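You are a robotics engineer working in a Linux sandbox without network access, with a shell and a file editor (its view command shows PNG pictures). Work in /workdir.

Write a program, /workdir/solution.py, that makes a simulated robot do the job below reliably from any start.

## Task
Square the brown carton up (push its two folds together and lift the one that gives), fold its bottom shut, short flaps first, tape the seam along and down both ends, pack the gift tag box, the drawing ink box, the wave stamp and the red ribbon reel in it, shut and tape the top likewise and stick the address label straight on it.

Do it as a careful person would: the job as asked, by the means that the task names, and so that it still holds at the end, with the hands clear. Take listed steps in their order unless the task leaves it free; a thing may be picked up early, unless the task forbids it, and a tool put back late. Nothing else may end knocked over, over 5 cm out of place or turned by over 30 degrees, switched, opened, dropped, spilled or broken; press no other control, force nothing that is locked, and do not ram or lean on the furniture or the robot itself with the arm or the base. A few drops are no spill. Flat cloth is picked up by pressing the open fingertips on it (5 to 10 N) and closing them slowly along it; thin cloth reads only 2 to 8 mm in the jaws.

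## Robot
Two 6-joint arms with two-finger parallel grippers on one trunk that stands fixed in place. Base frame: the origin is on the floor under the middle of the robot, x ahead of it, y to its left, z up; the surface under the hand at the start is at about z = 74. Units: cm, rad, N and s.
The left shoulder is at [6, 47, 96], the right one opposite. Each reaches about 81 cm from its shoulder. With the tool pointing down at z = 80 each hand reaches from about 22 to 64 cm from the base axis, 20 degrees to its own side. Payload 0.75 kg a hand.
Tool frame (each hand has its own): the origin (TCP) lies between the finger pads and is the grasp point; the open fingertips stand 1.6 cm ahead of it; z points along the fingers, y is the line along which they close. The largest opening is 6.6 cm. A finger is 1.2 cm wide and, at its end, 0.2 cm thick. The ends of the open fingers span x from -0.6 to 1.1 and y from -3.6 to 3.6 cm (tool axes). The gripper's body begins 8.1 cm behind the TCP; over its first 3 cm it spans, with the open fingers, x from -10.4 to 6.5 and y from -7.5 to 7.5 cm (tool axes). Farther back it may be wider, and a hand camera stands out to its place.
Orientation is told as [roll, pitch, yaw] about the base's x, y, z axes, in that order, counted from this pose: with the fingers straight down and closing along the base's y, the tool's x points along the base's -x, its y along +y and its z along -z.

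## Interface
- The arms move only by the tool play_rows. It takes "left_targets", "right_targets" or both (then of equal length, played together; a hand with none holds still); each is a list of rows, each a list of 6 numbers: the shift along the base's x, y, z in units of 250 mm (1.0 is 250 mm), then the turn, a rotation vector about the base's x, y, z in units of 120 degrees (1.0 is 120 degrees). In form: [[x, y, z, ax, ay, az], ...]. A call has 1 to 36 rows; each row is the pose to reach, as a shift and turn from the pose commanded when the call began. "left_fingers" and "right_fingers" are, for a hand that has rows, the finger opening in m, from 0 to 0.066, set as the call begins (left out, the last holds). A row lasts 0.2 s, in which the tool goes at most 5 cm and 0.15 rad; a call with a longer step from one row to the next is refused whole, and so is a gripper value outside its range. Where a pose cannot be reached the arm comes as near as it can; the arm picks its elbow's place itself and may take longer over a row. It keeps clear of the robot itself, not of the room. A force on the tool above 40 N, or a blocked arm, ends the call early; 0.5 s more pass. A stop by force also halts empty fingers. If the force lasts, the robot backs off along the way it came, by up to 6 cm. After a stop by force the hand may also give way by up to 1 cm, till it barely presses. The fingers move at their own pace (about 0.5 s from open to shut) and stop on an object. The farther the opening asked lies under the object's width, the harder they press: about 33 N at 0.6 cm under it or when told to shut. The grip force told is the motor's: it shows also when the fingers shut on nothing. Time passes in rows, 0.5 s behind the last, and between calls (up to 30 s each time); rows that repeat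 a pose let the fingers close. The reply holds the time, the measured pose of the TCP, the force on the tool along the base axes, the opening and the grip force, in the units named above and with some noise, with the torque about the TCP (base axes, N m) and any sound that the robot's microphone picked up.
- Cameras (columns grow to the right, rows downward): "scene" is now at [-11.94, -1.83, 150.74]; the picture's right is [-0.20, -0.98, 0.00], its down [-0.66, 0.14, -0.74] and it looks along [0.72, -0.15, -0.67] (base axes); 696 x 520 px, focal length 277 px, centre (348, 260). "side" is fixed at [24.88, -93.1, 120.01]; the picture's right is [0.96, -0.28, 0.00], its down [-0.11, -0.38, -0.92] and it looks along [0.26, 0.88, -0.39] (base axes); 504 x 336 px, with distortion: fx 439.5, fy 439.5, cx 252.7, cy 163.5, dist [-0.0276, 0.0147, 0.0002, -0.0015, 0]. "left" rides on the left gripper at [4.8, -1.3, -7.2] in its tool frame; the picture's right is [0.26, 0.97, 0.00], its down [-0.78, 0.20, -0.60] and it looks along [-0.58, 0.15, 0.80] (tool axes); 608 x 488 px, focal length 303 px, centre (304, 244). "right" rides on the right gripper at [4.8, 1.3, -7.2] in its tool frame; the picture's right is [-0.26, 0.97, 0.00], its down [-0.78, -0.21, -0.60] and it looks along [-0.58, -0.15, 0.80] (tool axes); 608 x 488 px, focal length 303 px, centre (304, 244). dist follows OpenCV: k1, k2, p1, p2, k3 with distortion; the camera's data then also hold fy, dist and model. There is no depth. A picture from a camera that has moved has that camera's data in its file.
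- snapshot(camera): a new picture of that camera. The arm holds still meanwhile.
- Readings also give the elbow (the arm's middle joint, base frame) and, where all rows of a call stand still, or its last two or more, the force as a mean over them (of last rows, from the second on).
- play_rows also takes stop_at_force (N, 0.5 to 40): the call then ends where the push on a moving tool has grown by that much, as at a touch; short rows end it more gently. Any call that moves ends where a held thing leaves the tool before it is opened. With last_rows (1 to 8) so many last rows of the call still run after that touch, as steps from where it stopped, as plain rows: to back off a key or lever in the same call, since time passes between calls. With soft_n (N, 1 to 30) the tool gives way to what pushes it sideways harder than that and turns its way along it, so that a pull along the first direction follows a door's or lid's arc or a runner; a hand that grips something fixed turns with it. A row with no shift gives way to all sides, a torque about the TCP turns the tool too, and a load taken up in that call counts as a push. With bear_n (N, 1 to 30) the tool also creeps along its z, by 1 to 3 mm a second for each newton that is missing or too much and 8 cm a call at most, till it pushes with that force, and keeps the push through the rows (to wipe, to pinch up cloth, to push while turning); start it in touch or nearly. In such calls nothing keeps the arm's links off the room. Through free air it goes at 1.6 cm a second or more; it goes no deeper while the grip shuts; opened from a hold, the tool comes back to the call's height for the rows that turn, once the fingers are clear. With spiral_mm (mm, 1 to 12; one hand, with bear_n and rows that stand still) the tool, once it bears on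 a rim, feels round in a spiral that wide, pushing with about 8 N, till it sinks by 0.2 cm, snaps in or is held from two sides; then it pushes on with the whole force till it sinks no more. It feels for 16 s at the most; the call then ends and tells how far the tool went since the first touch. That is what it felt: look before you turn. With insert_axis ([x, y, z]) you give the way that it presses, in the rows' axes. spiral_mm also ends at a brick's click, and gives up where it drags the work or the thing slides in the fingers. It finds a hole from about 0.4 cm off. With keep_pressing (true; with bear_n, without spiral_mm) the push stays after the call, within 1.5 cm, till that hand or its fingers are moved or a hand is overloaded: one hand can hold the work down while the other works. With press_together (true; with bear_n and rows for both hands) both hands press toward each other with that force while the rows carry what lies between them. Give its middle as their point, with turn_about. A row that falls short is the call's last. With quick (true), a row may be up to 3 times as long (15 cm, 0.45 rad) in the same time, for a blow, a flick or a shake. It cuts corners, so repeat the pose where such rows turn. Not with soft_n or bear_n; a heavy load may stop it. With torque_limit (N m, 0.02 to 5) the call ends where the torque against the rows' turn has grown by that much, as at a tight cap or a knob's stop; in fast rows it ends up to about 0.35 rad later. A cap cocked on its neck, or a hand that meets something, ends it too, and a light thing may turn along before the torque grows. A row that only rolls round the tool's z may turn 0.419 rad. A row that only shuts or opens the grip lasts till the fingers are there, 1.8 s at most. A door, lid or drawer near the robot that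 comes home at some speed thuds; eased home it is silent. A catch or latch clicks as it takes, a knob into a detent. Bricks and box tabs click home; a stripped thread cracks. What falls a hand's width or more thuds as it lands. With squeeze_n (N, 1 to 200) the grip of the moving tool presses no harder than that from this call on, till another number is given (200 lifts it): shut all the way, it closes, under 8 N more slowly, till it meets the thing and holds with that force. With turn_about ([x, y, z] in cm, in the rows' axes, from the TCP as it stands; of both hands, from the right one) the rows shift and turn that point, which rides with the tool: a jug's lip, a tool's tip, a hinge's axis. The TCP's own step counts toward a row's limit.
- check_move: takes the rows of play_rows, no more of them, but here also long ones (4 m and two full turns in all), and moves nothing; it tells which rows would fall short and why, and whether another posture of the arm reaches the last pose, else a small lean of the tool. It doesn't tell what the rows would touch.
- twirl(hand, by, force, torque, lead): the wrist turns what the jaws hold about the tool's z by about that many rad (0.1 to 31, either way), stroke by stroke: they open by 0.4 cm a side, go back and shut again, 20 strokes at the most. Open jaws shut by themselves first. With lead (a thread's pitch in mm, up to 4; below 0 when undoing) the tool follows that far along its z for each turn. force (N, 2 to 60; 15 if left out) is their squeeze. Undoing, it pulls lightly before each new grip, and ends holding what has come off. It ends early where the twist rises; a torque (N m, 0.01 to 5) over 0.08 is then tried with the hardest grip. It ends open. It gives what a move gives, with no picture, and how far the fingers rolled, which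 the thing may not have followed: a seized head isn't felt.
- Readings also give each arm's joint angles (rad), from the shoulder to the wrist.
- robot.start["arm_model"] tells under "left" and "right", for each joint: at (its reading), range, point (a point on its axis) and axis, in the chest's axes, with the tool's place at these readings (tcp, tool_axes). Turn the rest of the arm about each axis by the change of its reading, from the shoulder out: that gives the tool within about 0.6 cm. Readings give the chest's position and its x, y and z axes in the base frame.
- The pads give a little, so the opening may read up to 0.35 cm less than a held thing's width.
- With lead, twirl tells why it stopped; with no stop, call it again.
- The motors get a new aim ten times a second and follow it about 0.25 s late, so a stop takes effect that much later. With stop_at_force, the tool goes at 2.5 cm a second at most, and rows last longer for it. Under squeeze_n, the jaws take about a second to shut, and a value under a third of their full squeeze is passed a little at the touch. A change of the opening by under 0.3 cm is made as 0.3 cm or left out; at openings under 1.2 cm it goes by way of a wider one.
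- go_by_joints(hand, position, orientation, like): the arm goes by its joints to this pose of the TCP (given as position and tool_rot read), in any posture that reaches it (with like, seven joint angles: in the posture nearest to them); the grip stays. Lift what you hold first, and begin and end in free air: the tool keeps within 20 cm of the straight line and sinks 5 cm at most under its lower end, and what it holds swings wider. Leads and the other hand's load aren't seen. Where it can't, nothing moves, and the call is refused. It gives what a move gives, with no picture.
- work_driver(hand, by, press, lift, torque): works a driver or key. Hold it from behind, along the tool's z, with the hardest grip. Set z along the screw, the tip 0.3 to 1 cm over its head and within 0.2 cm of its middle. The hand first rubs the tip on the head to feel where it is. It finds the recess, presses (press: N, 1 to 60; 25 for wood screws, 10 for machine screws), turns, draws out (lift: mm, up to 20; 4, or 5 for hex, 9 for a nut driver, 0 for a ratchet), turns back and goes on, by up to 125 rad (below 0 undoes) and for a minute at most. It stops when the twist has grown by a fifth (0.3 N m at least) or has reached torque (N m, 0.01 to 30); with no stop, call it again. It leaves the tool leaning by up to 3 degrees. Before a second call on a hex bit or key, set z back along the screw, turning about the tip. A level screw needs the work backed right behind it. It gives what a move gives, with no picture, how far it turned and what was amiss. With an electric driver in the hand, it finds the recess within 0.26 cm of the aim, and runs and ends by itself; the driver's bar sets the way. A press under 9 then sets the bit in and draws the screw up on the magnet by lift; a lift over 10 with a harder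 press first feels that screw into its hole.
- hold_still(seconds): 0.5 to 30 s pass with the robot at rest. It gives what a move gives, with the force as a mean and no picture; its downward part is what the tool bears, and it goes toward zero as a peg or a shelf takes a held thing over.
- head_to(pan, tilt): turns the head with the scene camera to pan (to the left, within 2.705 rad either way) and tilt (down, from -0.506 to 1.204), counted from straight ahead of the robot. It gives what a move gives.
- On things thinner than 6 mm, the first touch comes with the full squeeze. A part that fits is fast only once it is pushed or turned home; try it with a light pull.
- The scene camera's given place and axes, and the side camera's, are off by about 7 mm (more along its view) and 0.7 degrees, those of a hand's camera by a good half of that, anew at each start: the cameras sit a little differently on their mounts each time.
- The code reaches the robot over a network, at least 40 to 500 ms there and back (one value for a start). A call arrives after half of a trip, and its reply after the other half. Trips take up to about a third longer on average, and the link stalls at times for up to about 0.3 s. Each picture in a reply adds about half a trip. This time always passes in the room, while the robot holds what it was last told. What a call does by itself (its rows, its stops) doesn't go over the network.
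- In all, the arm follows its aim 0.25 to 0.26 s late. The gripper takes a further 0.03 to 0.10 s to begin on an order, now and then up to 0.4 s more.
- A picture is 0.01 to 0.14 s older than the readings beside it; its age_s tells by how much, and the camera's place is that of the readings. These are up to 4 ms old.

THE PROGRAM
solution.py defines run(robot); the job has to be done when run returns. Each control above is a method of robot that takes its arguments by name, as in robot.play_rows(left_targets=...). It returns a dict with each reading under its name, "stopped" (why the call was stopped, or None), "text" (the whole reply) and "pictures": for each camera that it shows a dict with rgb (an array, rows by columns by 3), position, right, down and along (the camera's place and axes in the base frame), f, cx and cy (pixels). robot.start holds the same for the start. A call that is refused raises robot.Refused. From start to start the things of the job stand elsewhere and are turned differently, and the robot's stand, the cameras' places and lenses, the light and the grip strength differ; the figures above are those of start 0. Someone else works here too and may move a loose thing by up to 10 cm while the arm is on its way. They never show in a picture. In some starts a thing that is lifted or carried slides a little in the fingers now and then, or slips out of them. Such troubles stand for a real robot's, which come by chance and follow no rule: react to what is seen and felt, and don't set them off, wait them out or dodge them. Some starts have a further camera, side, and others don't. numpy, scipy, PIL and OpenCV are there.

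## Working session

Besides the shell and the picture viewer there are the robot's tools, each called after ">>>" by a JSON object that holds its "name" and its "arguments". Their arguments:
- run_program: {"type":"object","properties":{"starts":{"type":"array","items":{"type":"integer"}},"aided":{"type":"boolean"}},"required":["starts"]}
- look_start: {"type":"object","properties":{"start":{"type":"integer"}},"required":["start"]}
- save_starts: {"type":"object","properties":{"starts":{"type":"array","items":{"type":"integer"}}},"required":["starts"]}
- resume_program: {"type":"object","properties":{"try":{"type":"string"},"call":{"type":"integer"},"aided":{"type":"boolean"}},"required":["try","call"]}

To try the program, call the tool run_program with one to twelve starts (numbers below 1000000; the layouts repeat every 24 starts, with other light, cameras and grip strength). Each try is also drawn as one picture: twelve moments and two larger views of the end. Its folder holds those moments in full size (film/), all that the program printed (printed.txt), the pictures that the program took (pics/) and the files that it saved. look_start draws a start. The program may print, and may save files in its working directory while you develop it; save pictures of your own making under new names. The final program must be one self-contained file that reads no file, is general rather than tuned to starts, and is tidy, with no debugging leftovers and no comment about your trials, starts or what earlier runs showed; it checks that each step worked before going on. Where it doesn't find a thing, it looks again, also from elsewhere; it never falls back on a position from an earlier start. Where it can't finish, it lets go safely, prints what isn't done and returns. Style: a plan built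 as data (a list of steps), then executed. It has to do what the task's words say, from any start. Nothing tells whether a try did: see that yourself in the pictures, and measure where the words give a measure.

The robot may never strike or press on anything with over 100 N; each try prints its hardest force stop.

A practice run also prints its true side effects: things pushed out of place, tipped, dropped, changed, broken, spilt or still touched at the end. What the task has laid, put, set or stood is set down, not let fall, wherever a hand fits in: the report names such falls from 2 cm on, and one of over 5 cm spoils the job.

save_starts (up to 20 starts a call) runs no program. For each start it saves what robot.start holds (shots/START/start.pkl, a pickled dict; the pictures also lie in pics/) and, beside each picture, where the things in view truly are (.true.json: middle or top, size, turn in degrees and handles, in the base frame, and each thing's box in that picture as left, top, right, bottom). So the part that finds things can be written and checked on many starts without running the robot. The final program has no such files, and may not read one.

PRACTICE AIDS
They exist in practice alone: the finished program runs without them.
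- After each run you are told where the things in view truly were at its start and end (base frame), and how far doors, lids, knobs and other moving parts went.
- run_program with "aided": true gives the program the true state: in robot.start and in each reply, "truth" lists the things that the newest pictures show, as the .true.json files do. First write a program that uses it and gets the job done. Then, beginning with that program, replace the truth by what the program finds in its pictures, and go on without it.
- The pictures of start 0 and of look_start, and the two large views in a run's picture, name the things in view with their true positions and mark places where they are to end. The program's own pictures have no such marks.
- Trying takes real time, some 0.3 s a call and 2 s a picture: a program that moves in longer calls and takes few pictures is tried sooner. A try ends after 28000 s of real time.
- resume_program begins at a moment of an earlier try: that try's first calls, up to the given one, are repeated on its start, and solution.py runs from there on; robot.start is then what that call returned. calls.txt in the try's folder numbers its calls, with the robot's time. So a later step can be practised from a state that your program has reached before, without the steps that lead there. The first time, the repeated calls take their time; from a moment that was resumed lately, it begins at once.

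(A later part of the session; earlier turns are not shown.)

```bash
cd /workdir; wc -l src/*.py dev/harness.py; cat src/a_geometry.py src/b_arms.py
```

```text
   127 src/a_geometry.py
   325 src/b_arms.py
   274 src/c_vision.py
    95 src/d_things.py
   174 src/e_job.py
   312 src/f_handling.py
   416 src/g_carton.py
   411 src/h_tape.py
   101 src/z_plan.py
   124 dev/harness.py
  2359 total
"""Square up, fold, tape, pack, shut and label a carton with two arms.

Lengths are in cm and forces in N.  Headings, tilts and flap angles are in degrees, joint angles in rad.
"""
import itertools
import math
import re
from dataclasses import dataclass, field

import cv2
import numpy as np
from scipy.optimize import least_squares
from scipy.spatial.transform import Rotation

# ---------------------------------------------------------------- geometry

UP = np.array([0.0, 0.0, 1.0])
NONE = np.zeros(3)
TABLE = 74.0
TOOL_DOWN = np.diag([-1.0, 1.0, -1.0])
TIP = 1.6


class Trouble(Exception):
    """A step did not go as planned."""


def vec(*values):
    return np.array(values, float)


def norm(v):
    return float(np.linalg.norm(v))


def unit(v):
    return v / norm(v)


def sind(degrees):
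    return math.sin(math.radians(degrees))


def cosd(degrees):
    return math.cos(math.radians(degrees))


def wrap(degrees, period=360):
    return (degrees + period / 2) % period - period / 2


def level(heading):
    """The level unit vector with this heading."""
    return vec(cosd(heading), sind(heading), 0)


def heading_of(v):
    return math.degrees(math.atan2(v[1], v[0]))


def at_height(point, z):
    return vec(point[0], point[1], z)


def rot_y(a):
    c, s = math.cos(a), math.sin(a)
    return np.array([[c, 0, s], [0, 1.0, 0], [-s, 0, c]])


def rot_z(a):
    c, s = math.cos(a), math.sin(a)
    return np.array([[c, -s, 0], [s, c, 0], [0, 0, 1.0]])


def yawed(degrees):
    return rot_z(math.radians(degrees))


def exp_rot(v):
    return cv2.Rodrigues(np.asarray(v, float))[0]


def log_rot(matrix):
    return Rotation.from_matrix(matrix).as_rotvec()


def roll_pitch_yaw(matrix):
    yaw = math.atan2(matrix[1, 0], matrix[0, 0])
    rest = rot_z(-yaw) @ matrix
    return [math.atan2(-rest[1, 2], rest[1, 1]), math.atan2(-rest[2, 0], rest[0, 0]), yaw]


def about(axis, degrees):
    return exp_rot(axis * math.radians(degrees))


def aim(heading, tilt, roll=0.0):
    """Tool axes that lean from straight down toward a heading, then roll about the fingers."""
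    return yawed(heading) @ rot_y(math.radians(180 - tilt)) @ yawed(roll)


def tip_at(point, axes):
    """The tool pose that puts the fingertips at a point."""
    return point - axes[:, 2] * TIP, axes


def shifted(pose, shift):
    return pose[0] + shift, pose[1]


def gap(a, b):
    """The distance and the angle between two poses."""
    return norm(a[0] - b[0]), math.acos(np.clip((np.sum(a[1] * b[1]) - 1) / 2, -1, 1))


def between(a, b, count):
    """Evenly spaced poses after a, up to b."""
    turn = log_rot(b[1] @ a[1].T)
    return [(a[0] + (b[0] - a[0]) * i / count, exp_rot(turn * i / count) @ a[1]) for i in range(1, count + 1)]


def cuboid(xs, ys, zs):
    return np.array([[x, y, z] for x in xs for y in ys for z in zs], float)


def drum(x, y, radius, zs, sides=20):
    return np.array([[x + radius * cosd(a), y + radius * sind(a), z] for a in np.arange(sides) * 360 / sides for z in zs])


# ---------------------------------------------------------------- the arms

HANDS = ('left', 'right')
OTHER = {'left': 'right', 'right': 'left'}
UPPER_ARM, FOREARM, WRIST, ELBOW_BEND = 30.594, 30.0, 20.0, 0.1974
LOW_STOPS = vec(-3.054, -1.815, 0.62, -3.054, -1.832, -3.054)
HIGH_STOPS = vec(3.054, 1.2217, 3.106, 3.054, 2.199, 3.054)
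TRAILING = vec(1.5, 10, 7, 3, 3, 4) / 1000
STIFFNESS = vec(86, 270, 225, 35, 75, 20) * 100
WIDEST = 6.6
HAND_HULL = np.vstack([cuboid((0,), (-3.6, 3.6), (TIP,)), cuboid((-2.2, 2.2), (-8, 8), (-6.5, -9.5)),
                       cuboid((6.5,), (-3, 3), (-7, -9)), cuboid((-10.4,), (-2.5, 2.5), (-10, -13.5)),
                       cuboid((-3, 3), (-3, 3), (-WRIST,))])


class Slipped(Trouble):
    """What the fingers held has left them."""


def joint_room(joints):
    return float(min((joints - LOW_STOPS).min(), (HIGH_STOPS - joints).min()))


class Arm:
    """One arm's kinematics, its latest readings and what it has been told.

    A pose is (TCP, tool axes).  load: the corners of what is held; bearing: where pushes act; both in the tool's axes.
    """

    def __init__(self, name):
        self.name, self.sense = name, -1.0 if name == 'left' else 1.0
        self.shoulder, self.offset = vec(6, -47 * self.sense, 96), NONE
        self.pose = self.goal = self.sent = self.joints = self.aimed = self.force = self.width = self.squeeze = None
        self.trim = self.push = self.local = self.usual = NONE
        self.lag = np.zeros(6)
        self.load, self.bearing = None, NONE

    def read(self, reply):
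        turn = Rotation.from_euler('xyz', reply[f'{self.name}_tool_rot']).as_matrix()
        self.pose = vec(*reply[f'{self.name}_position']) + self.offset, turn @ TOOL_DOWN
        self.joints = np.delete(vec(*reply[f'{self.name}_joint angles']), 2)
        self.force = vec(*reply[f'{self.name}_contact_force'])
        self.width, self.squeeze = reply[f'{self.name}_gripper_width'], reply[f'{self.name}_grasp_force']

    def rest(self):
        """Take the measured pose for the commanded one."""
        self.goal, self.sent, self.aimed = self.pose, self.pose, self.joints
        self.trim = self.push = NONE

    def seen_off(self, by):
        """The hand has been seen so far from where it was thought to be."""
        self.offset, self.shoulder = self.offset + by, self.shoulder + by
        self.pose, self.goal, self.sent = (shifted(pose, by) for pose in (self.pose, self.goal, self.sent))

    def seen_off_here(self, by):
        """The same, but only till the hand travels elsewhere."""
        self.seen_off(by)
        self.local = self.local + by

    def chain(self, joints):
        """The pose, the elbow, the wrist and the axes of the six joints."""
        waist = rot_z(self.sense * joints[0])
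        elbow = self.shoulder + waist @ rot_y(joints[1] + ELBOW_BEND)[:, 2] * UPPER_ARM
        forearm = waist @ rot_y(joints[1] + joints[2])
        wrist = elbow + forearm[:, 2] * FOREARM
        rolled = forearm @ rot_z(self.sense * joints[3])
        axes = rolled @ rot_y(joints[4]) @ rot_z(self.sense * joints[5])
        pins = [self.sense * UP, waist[:, 1], waist[:, 1], self.sense * forearm[:, 2], rolled[:, 1], self.sense * axes[:, 2]]
        return (wrist + axes[:, 2] * WRIST, axes), elbow, wrist, np.array(pins)

    def postures(self, pose):
        """Both sets of joint angles that give a pose, whatever the joints' stops."""
        x, y, z = pose[0] - pose[1][:, 2] * WRIST - self.shoulder
        span = math.sqrt(x * x + y * y + z * z)
        if not 5 < span < UPPER_ARM + FOREARM - 0.01:
            return []
        waist, slope = math.atan2(y, x), math.atan2(math.hypot(x, y), z)
        upper = slope - math.acos((UPPER_ARM ** 2 + span ** 2 - FOREARM ** 2) / (2 * UPPER_ARM * span)) - ELBOW_BEND
        fore = slope + math.acos((FOREARM ** 2 + span ** 2 - UPPER_ARM ** 2) / (2 * FOREARM * span))
        m = (rot_z(waist) @ rot_y(fore)).T @ pose[1]
        bend = math.acos(min(1.0, max(-1.0, m[2, 2])))
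        return [vec(self.sense * waist, upper, fore - upper, self.sense * math.atan2(k * m[1, 2], k * m[0, 2]),
                    k * bend, self.sense * math.atan2(k * m[2, 1], -k * m[2, 0])) for k in (1, -1)]

    def nearest(self, pose, joints):
        return min(self.postures(pose), key=lambda q: abs(q - joints)[3:5].sum(), default=None)

    def room_along(self, joints, path):
        """The least distance from the joints' stops and from a straight wrist along a path; below 0 if it is not possible."""
        room, last = joint_room(joints), path[0]
        for pose in path[1:]:
            distance, angle = gap(last, pose)
            for part in between(last, pose, math.ceil(max(distance / 4, angle / 0.15, 1))):
                following = self.nearest(part, joints)
                if following is None or abs(following - joints).max() > 0.9:
                    return -1.0
                joints, room = following, min(room, joint_room(following), abs(following[4]) - 0.1)
            last = pose
        return room

    def posture_for(self, path):
        """The room along a path and the joint angles to begin it with."""
        options = [(self.room_along(q, path), q) for q in self.postures(path[0])]
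        return max(options, key=lambda o: min(o[0], 0.25) + 0.1 * (o[1][4] > 0) * (o[0] > 0.05), default=(-1.0, None))

    def commands(self, path, push):
        """What to command so that the soft joints follow a path and press with a force: (pose, joints' state) a row."""
        lag, last, rows = self.lag, self.aimed, []
        for i, pose in enumerate(path):
            joints = self.nearest(shifted(pose, self.trim), last)
            if joints is None or joint_room(joints) < min(-0.1, joint_room(last) - 1e-6) or abs(joints - last).max() > 0.7:
                raise Trouble(f'the {self.name} arm cannot follow its path at {np.round(pose[0])}')
            lag, last = np.clip(lag + (joints - last) / 0.012, -1, 1), joints
            (tcp, axes), elbow, wrist, pins = self.chain(joints)
            levers = np.cross(pins, tcp - np.array([self.shoulder, self.shoulder, elbow, wrist, wrist, wrist]))
            yielding = (levers + np.cross(pins, axes @ self.bearing)) / STIFFNESS[:, None]
            upper, fore, hand = np.diff([self.shoulder, elbow, wrist, tcp], axis=0) @ np.cross(pins[1], UP) / (30, 30, 20)
            sag = vec(0, 12 * upper + 11 * fore + 3 * hand, 6 * fore + 3 * hand, -0.55 * levers[3, 2], -0.25 * levers[4, 2], 0) / 1000
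            force = self.push + (push - self.push) * min(1, (i + 1) / min(len(path), 4))
            rows.append((self.chain(joints + TRAILING * lag - sag + yielding @ force)[0], (lag, joints)))
        return rows

    def raised(self, pose, floor):
        """The pose lifted till hand and load clear a height, and drawn in if the arm is too short for that."""
        hull = HAND_HULL if self.load is None else np.vstack([HAND_HULL, self.load])
        tcp = pose[0] + UP * max(0.0, floor - pose[0][2] - (hull @ pose[1][2]).min())
        out = tcp - pose[1][:, 2] * WRIST - self.shoulder
        if tcp[2] > pose[0][2] and norm(out) > 58:
            tcp = tcp - unit(at_height(out, 0)) * (norm(out[:2]) - math.sqrt(58 ** 2 - out[2] ** 2))
        return tcp, pose[1]

    def sweep(self, first, last, floor):
        """A path that is straight in the joints but keeps above a height."""
        for count in range(2, 120):
            path = [self.chain(first + (last - first) * i / count)[0] for i in range(count + 1)]
            steps = np.array([gap(a, b) for a, b in zip(path, path[1:])]).max(0)
            if steps[0] < 4.4 and steps[1] < 0.135 and abs(last - first).max() / count < 0.2:
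                break
        return [self.raised(pose, floor) for pose in path[1:]]


class Motion:
    """Moves the two arms along paths."""

    def __init__(self, robot):
        self.robot = robot
        self.left, self.right = Arm('left'), Arm('right')
        self.arms = {'left': self.left, 'right': self.right}
        self.heard = []
        self.read(robot.start)
        for arm in self.arms.values():
            arm.rest()

    def read(self, reply):
        for arm in self.arms.values():
            arm.read(reply)
        self.heard += str(reply.get('heard') or '').replace(',', ' ').split()

    def play(self, paths, fingers=None, push=None, **options):
        """Play one path for each named hand, a pose a row."""
        count = max(map(len, paths.values()))
        paths = {hand: path + path[-1:] * (count - len(path)) for hand, path in paths.items()}
        push = {hand: (push or {}).get(hand, self.arms[hand].push) for hand in paths}
        options.update({f'{hand}_fingers': min(width, WIDEST) / 100 for hand, width in (fingers or {}).items()})
        for _ in range(8):
            paths = self._play_till_stop(paths, push, options)
            if not paths:
                return
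        raise Trouble('the arm stops again and again')

    def _play_till_stop(self, paths, push, options):
        """Returns what is left of the paths after a harmless stop."""
        arms = [self.arms[hand] for hand in paths]
        rows, last = [], [arm.sent for arm in arms]
        for i, row in enumerate(zip(*(arm.commands(paths[arm.name], push[arm.name]) for arm in arms))):
            steps = np.array([gap(a, b[0]) for a, b in zip(last, row)]).max(0)
            parts = math.ceil(max(steps[0] / 4.9, steps[1] / 0.147, 1))
            rows += [(i, poses, [state for _, state in row]) for poses in zip(*(between(a, b[0], parts) for a, b in zip(last, row)))]
            last = rows[-1][1]
        for first in range(0, len(rows), 36):
            chunk = rows[first:first + 36]
            targets = {f'{arm.name}_targets': [[*((poses[k][0] - arm.sent[0]) / 25).tolist(),
                                                *(log_rot(poses[k][1] @ arm.sent[1].T) * 1.5 / math.pi).tolist()]
                                               for _, poses, _ in chunk] for k, arm in enumerate(arms)}
            reply = self.robot.play_rows(**targets, **options)
            self.read(reply)
            short = [key for key in reply if 'out of reach' in key]
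            if reply['stopped'] or short:
                for arm in arms:
                    arm.rest()
                why = reply['stopped'] or short[0]
                if 'left the tool' not in why:
                    raise Trouble(why)
                if any(arm.load is not None and (len(arms) == 1 or f'{arm.name} hand' in why) for arm in arms):
                    raise Slipped(why)
                row = int((re.findall(r'row (\d+)', why) or [1])[0])
                return {hand: path[chunk[min(row, len(chunk)) - 1][0]:] for hand, path in paths.items()}
            for arm, pose, state in zip(arms, *chunk[-1][1:]):
                arm.goal, arm.sent, arm.push = paths[arm.name][chunk[-1][0]], pose, push[arm.name]
                arm.lag, arm.aimed = state
        return None

    def move(self, ways, speed=15.0, spin=0.6, hold=0, **options):
        """Go straight through a pose or a list of poses with each named hand, both in step."""
        ways = {hand: way if isinstance(way, list) else [way] for hand, way in ways.items()}
        paths = {hand: [self.arms[hand].goal] for hand in ways}
        for k in range(max(map(len, ways.values()))):
            ends = {hand: way[min(k, len(way) - 1)] for hand, way in ways.items()}
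            distance, angle = np.array([gap(paths[hand][-1], ends[hand]) for hand in ways]).max(0)
            count = math.ceil(max(distance / speed * 5, angle / spin * 5, 1) - 1e-6)
            for hand in ways:
                paths[hand] += between(paths[hand][-1], ends[hand], count)
        self.play({hand: path[1:] + path[-1:] * hold for hand, path in paths.items()}, **options)

    def shift(self, hand, by, **options):
        self.move({hand: shifted(self.arms[hand].goal, by)}, **options)

    def stay(self, hands, rows=3, **options):
        self.play({hand: [self.arms[hand].goal] * rows for hand in hands}, **options)

    def grip(self, hand, width, rows=4, **options):
        self.stay([hand], rows, fingers={hand: width}, **options)

    def settle(self, *hands, within=0.25, free=(1, 1, 1)):
        """Trim the command till the hands read where they are meant to be, along the base axes in which they are free."""
        for _ in range(3):
            off = [arm for arm in map(self.arms.get, hands) if norm((arm.goal[0] - arm.pose[0]) * free) > within]
            if not off:
                return
            for arm in off:
                arm.trim = arm.trim + 0.8 * np.clip(arm.goal[0] - arm.pose[0], -1.5, 1.5) * free
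            self.stay([arm.name for arm in off], 2)

    def descend(self, hand, pose):
        """Go down to a pose step by step; False, and up again, if something is in the way."""
        arm = self.arms[hand]
        first = arm.goal
        for count, stage in enumerate(between(first, pose, math.ceil(gap(first, pose)[0]))):
            step, before = arm.goal[0][2] - stage[0][2], arm.pose[0][2]
            self.move({hand: stage}, speed=6)
            behind = arm.pose[0][2] - stage[0][2]
            if count == 0:
                arm.trim = arm.trim - UP * np.clip(behind - 0.15, 0, 0.6)
            elif before - arm.pose[0][2] < 0.4 * step and behind > 0.85:
                self.move({hand: first})
                return False
        return True

    def lower(self, hand, pose):
        """Go down to a pose in small steps, but no farther than the hand follows."""
        arm = self.arms[hand]
        for stage in between(arm.goal, pose, math.ceil(gap(arm.goal, pose)[0] / 0.6)):
            before = arm.pose[0][2]
            self.move({hand: stage}, speed=3, hold=1)
            if before - arm.pose[0][2] < 0.2 and arm.pose[0][2] - stage[0][2] > 0.4:
                return False
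        return True

    def feel(self, poses):
        """Lower each hand from above its pose in small steps till it sinks no more; returns how far above the pose it is then."""
        depth = dict.fromkeys(poses, -0.9)
        self.move({hand: shifted(pose, UP * 0.9) for hand, pose in poses.items()}, speed=4, hold=1)
        sinking = list(poses)
        while sinking:
            before = {hand: self.arms[hand].pose[0][2] for hand in sinking}
            for hand in sinking:
                depth[hand] += 0.45
            self.move({hand: shifted(poses[hand], -UP * depth[hand]) for hand in sinking}, speed=2.5, hold=1)
            sinking = [hand for hand in sinking if before[hand] - self.arms[hand].pose[0][2] > 0.15
                       or self.arms[hand].pose[0][2] - self.arms[hand].goal[0][2] < 0.1]
            if max(depth.values()) > 2.6:
                raise Trouble('nothing is felt under the fingers')
        log('felt', *[f'{h} {depth[h]:.1f} {self.arms[h].pose[0][2] - poses[h][0][2]:.2f}' for h in poses])
        return {hand: self.arms[hand].pose[0][2] - pose[0][2] for hand, pose in poses.items()}

    def press(self, poses, force):
        """Feel for what lies under each hand at its pose and press on it."""
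        heights = self.feel(poses)
        for hand, height in heights.items():
            self.arms[hand].seen_off_here(-UP * height)
        self.move(poses, speed=3, hold=1, push=dict.fromkeys(poses, -UP * force))
        return heights

    def by_joints(self, arm, pose, joints):
        reply = self.robot.go_by_joints(hand=arm.name, position=(pose[0] - arm.offset).tolist(),
                                        orientation=roll_pitch_yaw(pose[1] @ TOOL_DOWN), like=np.insert(joints, 2, 0).tolist())
        self.read(reply)
        arm.rest()
        if reply['stopped']:
            raise Trouble(reply['stopped'])
        arm.goal, arm.sent, arm.aimed = pose, pose, arm.nearest(pose, arm.joints)

    def lift(self, hands, floor, push=None):
        """Ease off and rise till these hands clear a height."""
        arms = [self.arms[hand] for hand in hands]
        ups = {arm.name: arm.raised(arm.goal, floor) for arm in arms}
        push = {hand: (push or {}).get(hand, NONE) for hand in hands}
        if any(gap(ups[arm.name], arm.goal)[0] > 0.2 or norm(arm.push - push[arm.name]) > 0 for arm in arms):
            self.move(ups, speed=18, push=push)

    def travel(self, ways, floor, fingers=None, speed=15.0, push=None):
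        """Up, across above a height and down to the first pose of each way, in a posture that can go on along that way."""
        ways = {hand: way if isinstance(way, list) else [way] for hand, way in ways.items()}
        self.lift(list(ways), floor, push)
        paths = {}
        for hand, way in ways.items():
            arm = self.arms[hand]
            arm.seen_off_here(-arm.local)
            arm.trim, above = NONE, arm.raised(way[0], floor)
            room, joints = arm.posture_for([above] + way)
            if room < -0.05:
                raise Trouble(f'the {hand} hand cannot reach {np.round(way[0][0])}')
            present = arm.nearest(arm.goal, arm.joints)
            if present[4] * joints[4] < 0 or min(abs(present[4]), abs(joints[4])) < 0.12:
                self.lift([hand], floor + 7, push)
                above = arm.raised(above, floor + 7)
                self.by_joints(arm, above, arm.nearest(above, joints))
                paths[hand] = [above]
            else:
                paths[hand] = arm.sweep(present, joints, floor)
        self.play(paths, fingers, push)
        if any(gap(self.arms[hand].goal, way[0])[0] > 0.05 for hand, way in ways.items()):
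            self.move({hand: way[0] for hand, way in ways.items()}, speed)
```

```bash
cd /workdir; cat src/c_vision.py
```

```text
# ---------------------------------------------------------------- pictures

# Hues as (log red/green, log blue/green), counted from the hue of the table top.
HUES = {'card': (0.26, -0.30), 'cream': (0.12, -0.17), 'tape': (0.48, -0.85), 'yellow': (0.24, -1.15),
        'teal': (-0.70, 0.06), 'blue': (-0.48, 0.46), 'navy': (-0.20, 0.52), 'red': (1.10, 0.05)}


def ramp(values, low, high):
    return np.clip((values - low) / (high - low), 0, 1)


def sample(image, pixels):
    pixels = pixels.astype(np.float32)
    return cv2.remap(image, pixels[..., 0], pixels[..., 1], cv2.INTER_LINEAR, borderMode=cv2.BORDER_CONSTANT)


class Picture:
    """One picture, its camera's place, and how much each pixel looks like each paint."""

    def __init__(self, raw, known_table=None):
        self.eye = vec(*raw['position'])
        self.axes = Rotation.from_matrix(np.column_stack([raw['right'], raw['down'], raw['along']])).as_matrix()
        self.focal, self.centre = raw['f'], vec(raw['cx'], raw['cy'])
        self.rgb = cv2.GaussianBlur(np.asarray(raw['rgb'], np.float32), (0, 0), 0.6)
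        logs = np.log(self.rgb + 8)
        hue = np.dstack([logs[..., 0] - logs[..., 1], logs[..., 2] - logs[..., 1]])
        self.table = self._table_colour(hue) or known_table or (-0.055, -0.04, 160.0)
        self.hue = hue - np.float32(self.table[:2])
        self.light = self.rgb.max(2) / self.table[2]
        pale = np.linalg.norm(self.hue - np.float32([0.05, 0]), axis=2) < 0.17
        self.clear = 1 - ((self.light < 0.5) & pale | (self.light < 0.14)).astype(np.float32)
        self.paints = {}

    def _table_colour(self, hue):
        rows, cols = np.mgrid[0:hue.shape[0]:3, 0:hue.shape[1]:3].reshape(2, -1)
        x, y, _ = self.onto(np.column_stack([cols, rows]), TABLE).T
        hues, green = hue[rows, cols], self.rgb[rows, cols, 1]
        keep = (abs(x - 51) < 17) & (abs(y + 40) < 56) & (green > 70) & (abs(hues - [-0.06, -0.045]).max(1) < 0.11)
        if keep.sum() < 300:
            return None
        hues, green = hues[keep], green[keep]
        middle = np.median(hues, 0)
        for radius in (0.05, 0.035, 0.03):
            near = np.linalg.norm(hues - middle, axis=1) < max(radius, np.linalg.norm(hues - middle, axis=1).min() + 0.01)
            middle = np.median(hues[near], 0)
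        return float(middle[0]), float(middle[1]), float(np.percentile(green[near], 80))

    def hidden_only_by(self, parts):
        """Take dark places outside these convex parts for shadows, not for the robot."""
        self.clear = np.maximum(self.clear, 1 - stencil([self.project(part) for part in parts], self.clear.shape))

    def project(self, points):
        local = (points - self.eye) @ self.axes
        return local[..., :2] / np.maximum(local[..., 2:], 0.5) * self.focal + self.centre

    def onto(self, pixels, z):
        """Where the rays through these pixels meet a level plane."""
        rays = np.column_stack([(pixels - self.centre) / self.focal, np.ones(len(pixels))]) @ self.axes.T
        return self.eye + rays * ((z - self.eye[2]) / np.minimum(rays[:, 2:], -1e-3))

    def paint(self, names):
        """From 0 to 1 for each pixel: does it bear one of these paints?"""
        if names == 'robot':
            return ramp(self.light, 0.5, 0.27)
        if names not in self.paints:
            self.paints[names] = (np.max([self._likeness(name) for name in names.split()], 0) * self.clear).astype(np.float32)
        return self.paints[names]

    def _likeness(self, name):
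        red, blue = self.hue[..., 0], self.hue[..., 1]
        if name == 'white':
            bright = np.maximum(ramp(self.light, 1.12, 1.3), ramp(red, 0.025, 0.06) * ramp(self.light, 0.55, 0.75))
            return bright * (abs(red - 0.06) < 0.16) * (abs(blue - 0.02) < 0.1)
        if name == 'table':
            return ramp(np.hypot(red, blue), 0.07, 0.035) * (self.light < 1.25)
        size = math.hypot(*HUES[name])
        a, b = vec(*HUES[name]) / size
        along, across = (red * a + blue * b) / size, abs(red * b - blue * a)
        likeness = ramp(along, 0.15, 0.85) * ramp(across - 0.22 * along * size, 0.09, 0.04)
        if name == 'tape':
            likeness *= ramp(along, 0.55, 0.7)
        if name == 'cream':
            likeness *= ramp(self.light, 0.95, 1.15) * ramp(along, 1.9, 1.5)
        return likeness

    def top_view(self, image, middle, reach, z, cell):
        """A square of a level plane as seen from above; rows run along x and columns along y."""
        steps = np.arange(-round(reach / cell), round(reach / cell) + 1) * cell
        x, y = np.meshgrid(middle[0] + steps, middle[1] + steps, indexing='ij')
        return sample(image, self.project(np.dstack([x, y, np.full_like(x, z)])))


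# A shape is a function from a vector of parameters to a list of (paints, corners of a convex part).
# The first of a part's paints is the one that tells it from other things.  A part without paints only hides others.

def stencil(outlines, size):
    mask = np.zeros(size, np.uint8)
    for outline in outlines:
        hull = cv2.convexHull(np.clip(outline * 16, -1e6, 1e6).astype(np.int32))
        cv2.fillConvexPoly(mask, hull, 1, shift=4)
    return mask


def search(picture, shape, guess, reach, turns):
    """Slide a shape's outline over the table for each turn; its parameters begin with x, y and yaw."""
    guess = np.array(guess, float)
    corners = np.vstack([part for _, part in shape(guess)])
    z = corners[:, 2].mean()
    radius = np.linalg.norm(picture.onto(picture.project(corners), z)[:, :2] - guess[:2], axis=1).max() * 1.15 + 2
    cell = float(np.clip(radius / 30, 0.25, 0.6))
    half = round(min(radius, 45) / cell)
    views = {}
    best = (-9.0, guess)
    for turn in turns:
        trial = guess + np.eye(len(guess))[2] * turn
        parts, score, area = shape(trial), 0, 0
        for names in {names for names, _ in parts}:
            if names not in views:
                views[names] = [picture.top_view(image, guess, half * cell + reach, z, cell)
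                                for image in (picture.paint(names), picture.paint(names.split()[0]), picture.clear)]
            like, key, clear = views[names]
            flat = [(picture.onto(picture.project(p), z)[:, :2] - guess[:2])[:, ::-1] / cell + half for n, p in parts if n == names]
            inside = stencil(flat, (2 * half + 1,) * 2).astype(np.float32)
            around = cv2.dilate(inside, np.ones((9, 9))) - inside
            score = score + cv2.matchTemplate(0.6 * like + 1.4 * key - 0.5 * clear - 0.2, inside, cv2.TM_CCORR)
            score = score - 0.6 * cv2.matchTemplate(like, around, cv2.TM_CCORR)
            area += inside.sum()
        row, col = np.unravel_index(score.argmax(), score.shape)
        if score[row, col] / max(area, 1) > best[0]:
            trial[:2] += (vec(row, col) - (score.shape[0] - 1) / 2) * cell
            best = (score[row, col] / max(area, 1), trial)
    return best[1]


def outline_samples(picture, parts):
    """Points on the outline of each paint: two corner numbers, the share between them, the outward normal."""
    pixels = [picture.project(part) for _, part in parts]
    hulls = [cv2.convexHull(p.astype(np.float32), returnPoints=False)[:, 0] for p in pixels]
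    sides = []
    for p, hull in zip(pixels, hulls):
        along = np.roll(p[hull], -1, 0) - p[hull]
        length = np.linalg.norm(along, axis=1) + 1e-9
        sides.append((length, along[:, ::-1] * [1, -1] / length[:, None]))
    spacing = max(1.2, sum(length.clip(0, 900).sum() for length, _ in sides) / (250 * len(parts) ** 0.5))
    samples, first = {}, 0
    for k, ((names, _), p, hull, (length, normals)) in enumerate(zip(parts, pixels, hulls, sides)):
        counts = np.round(length.clip(0, 900) / spacing).astype(int)
        side = np.repeat(np.arange(len(hull)), counts)
        share = (np.arange(len(side)) - np.repeat(np.cumsum(counts) - counts, counts) + 0.5) / counts[side]
        a, b = hull[side], np.roll(hull, -1)[side]
        beyond = p[a] + (p[b] - p[a]) * share[:, None] + normals[side] * 0.7
        free = np.full(len(side), bool(names))
        for j, (other, _) in enumerate(parts):
            if j != k and other in (names, ''):
                free &= (np.einsum('sij,ij->si', beyond[:, None] - pixels[j][hulls[j]], sides[j][1]) > 0).any(1)
        samples.setdefault(names, []).append(np.column_stack([a + first, b + first, share, normals[side]])[free])
        first += len(p)
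    return {names: np.vstack(rows) for names, rows in samples.items()}


def on_outline(pixels, rows):
    a, b = pixels[rows[:, 0].astype(int)], pixels[rows[:, 1].astype(int)]
    return a + (b - a) * rows[:, 2:3]


def best_shift(picture, parts, names, reach):
    """The level shift at which the parts' outline parts a paint from the rest best, and the contrast there."""
    corners = np.vstack([part for _, part in parts])
    rows = outline_samples(picture, parts)[names]
    if len(rows) < 8:
        return NONE, 0.0
    steps = np.arange(-reach, reach + 0.01, 0.15)
    shifts = np.array([(x, y, 0) for x in steps for y in steps])
    points = on_outline(picture.project(corners), rows) + (picture.project(corners[0] + shifts) - picture.project(corners[0]))[:, None]
    inside, outside, farther = (sample(picture.paint(names), points + rows[:, 3:] * by).mean(1) for by in (-1.3, 1.3, 4))
    contrast = inside - 0.6 * outside - 0.4 * farther
    best = (contrast - 0.1 * (shifts ** 2).sum(1) / reach ** 2).argmax()
    return shifts[best], float(contrast[best])


def edge_offsets(picture, names, points, normals, width, on_dark):
    """How far along each normal the paint ends (nan where it does not), and whether that place is in plain view."""
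    steps = np.arange(-width - 2, width + 2.01, 0.5)
    line = points[:, None] + normals[:, None] * steps[:, None]
    like, rgb, clear = (sample(image, line) for image in (picture.paint(names), picture.rgb, picture.clear))
    drop = like[:, :-8] - like[:, 8:]
    slope = np.linalg.norm(rgb[:, 3:-5] - rgb[:, 5:-3], axis=2)
    strength = slope * ramp(drop, 0.25, 0.7) * np.exp(-0.4 * (steps[4:-4] / width) ** 2)
    rows = np.arange(len(points))
    peak = strength[:, 1:-1].argmax(1) + 1
    before, top, after = (strength[rows, peak + k] for k in (-1, 0, 1))
    offset = steps[4:-4][peak] + 0.5 * np.clip((before - after) / np.minimum(2 * (before - 2 * top + after), -1e-6), -0.5, 0.5)
    found = (top > 2) & (drop[rows, peak] > 0.35)
    middle = len(steps) // 2
    shown = (clear[:, middle - 4] > 0.5) | (names == 'robot')
    if not on_dark:
        found &= clear[rows, peak + 8] > 0.5
        shown &= clear[:, middle + 4] > 0.5
    return np.where(found, offset, np.nan), shown


def band_offset(picture, paint, point, across, width):
    """How far across from a point the middle of a painted band lies; None unless it is seen in its full width."""
    steps = np.arange(-width / 2 - 4, width / 2 + 4, 0.1)
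    like = sample(picture.paint(paint), picture.project(point + steps[:, None] * across)[None])[0]
    for first, last in steps[np.flatnonzero(np.diff(np.r_[0, like[1:-1] > 0.5, 0]))].reshape(-1, 2):
        if abs(last - first - width) < 0.8:
            return (first + last) / 2 + 0.05
    return None


@dataclass
class Fit:
    values: np.ndarray
    edges: float
    fill: float
    shown: float

    @property
    def good(self):
        return self.edges > 0.5 and self.fill > 0.4 and self.shown > 0.3


def refine(picture, shape, guess, spread, slack=1.5, on_dark=False):
    """Move a shape's outline onto the picture's edges.  spread: how far each parameter may be from the guess."""
    guess, spread = np.array(guess, float), np.array(spread, float)
    free = spread > 0

    def corners(step):
        values = guess.copy()
        values[free] += step * spread[free]
        return values, picture.project(np.vstack([part for _, part in shape(values)]))

    step, hits, shown = np.zeros(free.sum()), 0, np.zeros(1, bool)
    scale = picture.focal / norm(shape(guess)[0][1].mean(0) - picture.eye)
    fine = max(1.0, 0.12 * scale)
    for share in (1, 1, 0.6, 0.4, 0.25, 0.15):
        width = round(max(2 * fine, slack * scale * share))
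        values, pixels = corners(step)
        found, shown = [], []
        for names, rows in outline_samples(picture, shape(values)).items():
            if len(rows):
                offset, plain = edge_offsets(picture, names, on_outline(pixels, rows), rows[:, 3:], width, on_dark)
                found.append(np.column_stack([rows, offset])[np.isfinite(offset)])
                shown += list(plain)
        if sum(map(len, found)) < 8:
            return Fit(values, 0.0, 0.0, 0.0)
        rows = np.vstack(found)
        base = on_outline(pixels, rows)
        slopes = np.column_stack([((on_outline(corners(step + 1e-3 * one)[1], rows) - base) * rows[:, 3:5]).sum(1) * 1e3
                                  for one in np.eye(len(step))])
        change = np.zeros_like(step)
        for _ in range(6):
            miss = rows[:, 5] - slopes @ change
            weight = 1 / (1 + (miss / max(0.6 * fine, width * 0.35)) ** 2) ** 2 / (2 * fine) ** 2
            change = np.linalg.solve(slopes.T * weight @ slopes + np.eye(len(step)), slopes.T * weight @ rows[:, 5] - step)
        step = step + change
        hits = (abs(rows[:, 5] - slopes @ change) < 1.2 * fine).sum()
    values = corners(step)[0]
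    parts, like, area = shape(values), 0.0, 1e-6
    for names in {names for names, _ in parts if names}:
        inside = stencil([picture.project(p) for n, p in parts if n == names], picture.clear.shape)
        like += (picture.paint(names) * inside).sum()
        area += (np.maximum(picture.clear, names == 'robot') * inside).sum()
    return Fit(values, min(1.0, hits / max(sum(shown), 8)), float(like / area), float(np.mean(shown)))


def locate(picture, shape, guess, reach, turns, spread, on_dark=False):
    """Search for a shape within reach of a guess, then fit it."""
    rough = search(picture, shape, guess, reach, turns)
    if norm(rough[:2] - guess[:2]) > 3:
        rough = search(picture, shape, rough, 3, np.array(turns) - (rough[2] - guess[2]))
    return refine(picture, shape, rough, spread, on_dark=on_dark)
```

```bash
cd /workdir; cat src/d_things.py src/e_job.py
```

```text
# ---------------------------------------------------------------- the things of the job

LENGTH, WIDTH, BOARD, FLAP = 20.0, 14.0, 0.35, 7.05
LONG_HINGE, SHORT_HINGE = 5.07, 4.68
LABEL_HEIGHT = 81.5


@dataclass(frozen=True)
class Goods:
    name: str
    size: tuple
    paints: str
    period: int
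    depth: float


GIFT = Goods('gift tag box', (9.0, 5.2, 3.0), 'teal white', 180, 1.9)
INK = Goods('drawing ink box', (4.2, 4.2, 5.5), 'yellow navy', 90, 2.4)
STAMP = Goods('wave stamp', (6.4, 4.0, 2.7), 'cream card', 180, 1.7)
REEL = Goods('red ribbon reel', (5.2, 5.2, 2.4), 'red white', 15, 1.6)
GOODS = (GIFT, INK, STAMP, REEL)


def placed(points, values, z=0.0):
    return points @ yawed(values[2]).T + vec(values[0], values[1], z)


def goods_shape(goods):
    """Parameters: x, y, yaw, height of the foot."""
    a, b, c = goods.size
    body = drum(0, 0, a / 2, (0, c)) if goods is REEL else cuboid((-a / 2, a / 2), (-b / 2, b / 2), (0, c))
    return lambda values: [(goods.paints, placed(body, values, values[3]))]


def label_shape(values):
    """Parameters: x, y, heading of the long side, height."""
    return [('white', placed(cuboid((-5.7, 5.7), (-3.8, 3.8), (0,)), values, values[3]))]


GUN_PARTS = [('blue', cuboid((-6.55, 6.55), (-1.05, 1.05), (-1.4, 1.4))), ('tape blue', drum(12.45, 2.7, 5.3, (-2.5, 2.5))),
             ('blue navy', drum(12.45, 2.7, 3.6, (2.5,)))]
GUN_MIDDLE = TABLE + 2.9


def gun_shape(values):
    """The tape gun on its side.  Parameters: x, y, heading and height of the handle."""
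    return [(names, placed(part, values, values[3])) for names, part in GUN_PARTS]


FINGER_END = cuboid((-0.3, 0.85), (0, 0.2), (TIP,))
FINGERTIP = [('robot', np.vstack([FINGER_END, cuboid((-0.65, 1.55), (0, 1.26), (-1.5,))]))]
FINGER = [('robot', np.vstack([FINGER_END, cuboid((-2.1, 1.95), (0.85, 2.4), (-3.6,))])),
          ('', np.vstack([cuboid((-2.2, 2.1), (0.5, 2.5), (-3.5,)), cuboid((-2.2, 2.4), (0, 3.2), (-7,))]))]
HAND_BODY = [cuboid((-2.4, 2.4), (-8, 8), (-7, -10)), cuboid((3, 7), (-3.2, 3.2), (-6.5, -10.5)),
             cuboid((-10.4, 3), (-3, 3), (-9.5, -WRIST))]


def hand_shape(axes, width, from_afar):
    """The fingers as the scene camera or the hand's own camera sees them.  Parameters: the TCP."""
    parts = [(names, (part + vec(0, width / 2, 0)) * (1, side, 1)) for names, part in (FINGER if from_afar else FINGERTIP) for side in (1, -1)]
    parts += [('', part) for part in HAND_BODY if from_afar]
    return lambda values: [(names, values + part @ axes.T) for names, part in parts]


def panel(a, b, across, outward):
    return np.array([p + q + r for p in (a, b) for q in (NONE, across) for r in (NONE, outward * BOARD)])


def tube_shape(values):
    """The carton on its side.  Parameters: x, y of the lower wall, heading of the flaps, angle of the side walls, height."""
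    lean = vec(0, -cosd(values[3]), sind(values[3])) * WIDTH + UP * 0.1
    left, right = vec(0, LENGTH / 2, BOARD), vec(0, -LENGTH / 2, BOARD)
    outward = np.cross(lean, vec(1, 0, 0)) / WIDTH
    walls = [(left, right, -UP, LONG_HINGE), (left + lean, right + lean, UP, LONG_HINGE),
             (left, left + lean, outward, SHORT_HINGE), (right, right + lean, -outward, SHORT_HINGE)]
    return [('card', placed(panel(a - vec(hinge + FLAP, 0, 0), b - vec(hinge + FLAP, 0, 0), vec(2 * (hinge + FLAP), 0, 0), n), values, values[4]))
            for a, b, n, hinge in walls]


def box_shape(middle_height):
    """The standing carton.  Parameters: x, y, heading of its length, skew, then how far the upper flaps
    are folded in: left and right long flap, front and back short flap."""
    def shape(values):
        along, across = vec(1, 0, 0), vec(sind(values[3]), cosd(values[3]), 0)
        sides = [(across * sign * WIDTH / 2, along * LENGTH, vec(0, sign, 0), LONG_HINGE) for sign in (1, -1)]
        sides += [(along * sign * LENGTH / 2, across * WIDTH, np.cross(across, UP) * sign, SHORT_HINGE) for sign in (1, -1)]
        parts = [panel(-along * LENGTH / 2 - across * WIDTH / 2, along * LENGTH / 2 - across * WIDTH / 2, across * WIDTH, UP)
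                 + UP * (TABLE - middle_height)] if middle_height < TABLE + FLAP else []
        for (middle, span, outward, hinge), fold in zip(sides, values[4:8]):
            a, b = middle - span / 2 + UP * hinge, middle + span / 2 + UP * hinge
            parts.append(panel(a, b, UP * (TABLE - middle_height - hinge), outward))
            parts.append(panel(a, b, (UP * cosd(fold) - outward * sind(fold)) * FLAP, outward * cosd(fold) + UP * sind(fold)))
        return [('card', placed(part, values, middle_height)) for part in parts]
    return shape


# ---------------------------------------------------------------- looking

HEAD = dict(pan=-0.3, tilt=0.9)
PARK = {'left': (vec(31, 27, 103), aim(-30, 15)), 'right': (vec(34, -52, 103), aim(0, 15))}
LOW_FLOOR = 83.0
SIGHTING_SPOT = vec(43, -15, 85)


class Job(Motion):
    """The robot with all that it has found out so far."""

    def __init__(self, robot):
        super().__init__(robot)
        self.table_colours = {}
        self.mounts = dict.fromkeys(HANDS, NONE)
        self.scene_turn, self.scene_shift = np.eye(3), NONE
        self.edge = None
        self.places = {}
        self.label = self.gun = self.gun_home = self.gun_hold = self.tube = self.box = None
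        self.held = dict.fromkeys(HANDS)
        self.floor = LOW_FLOOR
        self.scene_eye = None

    def look(self, camera='scene'):
        reply = self.robot.snapshot(camera=camera)
        picture = Picture(reply['pictures'][camera], self.table_colours.get(camera))
        self.table_colours[camera] = picture.table
        if camera == 'scene':
            picture.axes, picture.eye = self.scene_turn @ picture.axes, picture.eye + self.scene_shift
            self.scene_eye = picture.eye
        else:
            arm = self.arms[camera]
            picture.eye = picture.eye + arm.offset - arm.pose[1] @ self.mounts[camera]
            finger = np.vstack([cuboid((-0.7, 1.2), (-0.4, 0.6), (2.0,)), cuboid((-2.5, 2.6), (-1.2, 4.5), (-5,))]) + vec(0, arm.width / 2, 0)
            picture.hidden_only_by([arm.pose[0] + (finger * (1, side, 1)) @ arm.pose[1].T for side in (1, -1)])
        return picture

    def park(self, *hands):
        hands = [hand for hand in hands or HANDS if gap(self.arms[hand].goal, PARK[hand])[0] > 1.5]
        if hands:
            self.travel({hand: PARK[hand] for hand in hands}, self.floor)

    def fingers_in(self, picture, hand, reach=0.0):
        """How far from their readings a picture shows the fingers; None if it does not show them well."""
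        arm = self.arms[hand]
        shape, start = hand_shape(arm.pose[1], arm.width, reach > 0), arm.pose[0]
        if reach:
            shift, contrast = best_shift(picture, shape(start), 'robot', reach)
            if contrast < 0.5:
                return None
            start = start + shift
        fit = refine(picture, shape, start, (0.7, 0.7, 0) if reach else (0.4, 0.4, 0.4), slack=0.7)
        log('   fingers', hand, fit.values - arm.pose[0], round(contrast * 100) if reach else '', round(fit.edges * 100), round(fit.fill * 100))
        return fit.values - arm.pose[0] if fit.edges > 0.55 and fit.fill > 0.35 else None

    def align(self, *hands):
        """Bring hands to where they are meant to be by where the scene camera sees their fingers, or else saw them lately."""
        self.settle(*hands)
        picture, goals = self.look(), {hand: self.arms[hand].goal for hand in hands}
        for hand in hands:
            arm, offset = self.arms[hand], self.fingers_in(picture, hand, reach=3)
            log('align', hand, offset)
            if offset is None or norm(offset) > 3.5:
                arm.seen_off_here(at_height(arm.usual - arm.local, 0))
            else:
                arm.seen_off_here(offset)
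                arm.usual = 0.6 * arm.local + 0.3 * arm.usual
        self.move(goals, speed=5)
        self.settle(*hands)


def sight_cameras(job):
    """Match all cameras to the fingers that they see."""
    job.robot.head_to(**HEAD)
    for arm in job.arms.values():
        job.by_joints(arm, shifted(arm.pose, UP), arm.joints)
    for rise in (0, 7, 12):
        job.travel({'left': tip_at(SIGHTING_SPOT + vec(0, 9, rise), aim(-75, 50)), 'right': tip_at(SIGHTING_SPOT + vec(0, -9, rise), aim(75, 50))},
                   LOW_FLOOR, dict.fromkeys(HANDS, WIDEST))
        job.stay(HANDS, 2)
        picture = job.look()
        offsets = [job.fingers_in(picture, hand, reach=5) for hand in HANDS]
        if all(offset is not None for offset in offsets) and norm(offsets[0] - offsets[1]) < 2:
            break
    else:
        raise Trouble('the scene camera does not show the fingers')
    common, ray = np.mean(offsets, 0), (job.left.pose[0] + job.right.pose[0]) / 2 - picture.eye
    job.scene_turn = exp_rot(np.cross(unit(ray + common), unit(ray))) @ job.scene_turn
    for hand, offset in zip(HANDS, offsets):
        job.arms[hand].seen_off(offset - common)
    job.park()
    for hand in HANDS:
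        offset = job.fingers_in(job.look(hand), hand)
        if offset is not None:
            job.mounts[hand] = job.mounts[hand] + offset @ job.arms[hand].pose[1]
    log('offsets', *offsets, 'mounts', *job.mounts.values())


def front_edge(picture):
    """The x at which the table top begins."""
    xs, ys = np.meshgrid(np.arange(20, 46, 0.25), np.arange(-60, 15, 1.0), indexing='ij')
    top = sample(picture.paint('table'), picture.project(np.dstack([xs, ys, np.full_like(xs, TABLE)]))) > 0.5
    begins = np.array([top[i:i + 8].all(0) & ~top[i - 1] for i in range(4, len(top) - 8)])
    votes = np.convolve(begins.sum(1), np.ones(5), 'same')
    if votes.max() < 8:
        raise Trouble("the table's edge is not to be seen")
    return float(xs[4 + votes.argmax(), 0])


def find_goods(picture, goods, guess, reach):
    fit = locate(picture, goods_shape(goods), guess, reach, range(0, goods.period, 15), (2, 2, 15 * (goods is not REEL), 0))
    if picture.eye[2] < 115:
        fit = refine(picture, goods_shape(goods), fit.values, (1, 1, 8 * (goods is not REEL), 0.4), slack=0.7)
    return fit.values if fit.good else None


def find_gun(picture, guess, reach):
    fit = locate(picture, gun_shape, np.append(guess, GUN_MIDDLE), reach, range(-45, 46, 5), (2, 2, 6, 0))
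    if picture.eye[2] < 115:
        fit = refine(picture, gun_shape, fit.values, (1, 1, 4, 0.5), slack=0.8)
    return fit.values[:3] if fit.good else None


def find_label(picture, guess, reach):
    fit = locate(picture, label_shape, guess, reach, range(-45, 46, 5), (2, 2, 8, 0), on_dark=True)
    return fit.values if fit.good and fit.edges > 0.7 else None


def find_flat_carton(picture):
    fit = locate(picture, tube_shape, vec(48, -14, 0, 2, TABLE), 18, range(-50, 51, 5), (2, 2, 6, 0, 0))
    return fit.values if fit.good else None


def gauge_distance(job):
    """Correct how far off the scene camera is by how large the flat carton looks."""
    picture = job.look()
    flat = find_flat_carton(picture)
    if flat is not None:
        fit = refine(picture, tube_shape, flat, (2, 2, 5, 0, 3))
        ray = picture.eye - SIGHTING_SPOT
        job.scene_shift = job.scene_shift + ray / ray[2] * np.clip(TABLE - fit.values[4], -3, 3) * fit.good
        log('distance', job.scene_shift, fit.edges)


def views(job):
    """Pictures of the table from one place after the other."""
    job.park()
    yield job.look()
    for hand, x, y in (('left', 42, 10), ('right', 44, -50), ('right', 52, -20), ('left', 50, 20), ('right', 42, -78)):
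        heading = heading_of(vec(x, y, 0) - job.arms[hand].shoulder)
        job.travel({hand: (vec(x, y, 102), aim(heading, 10))}, job.floor, {hand: WIDEST})
        yield job.look(hand)
        yield job.look()
        job.park()


def survey(job):
    gauge_distance(job)
    for picture in views(job):
        job.edge = job.edge or front_edge(picture)
        if job.tube is None:
            job.tube = find_flat_carton(picture)
        if job.gun is None:
            job.gun = find_gun(picture, vec(44, -52, 5), 16)
        if job.label is None:
            job.label = find_label(picture, vec(61, 9, 0, LABEL_HEIGHT), 12)
        for goods in GOODS:
            if job.places.get(goods) is None:
                job.places[goods] = find_goods(picture, goods, vec(48, 0, 0, TABLE), 28)
        if all(found is not None for found in (job.tube, job.gun, job.label, *job.places.values())):
            return
    raise Trouble('not all things are to be seen')
```

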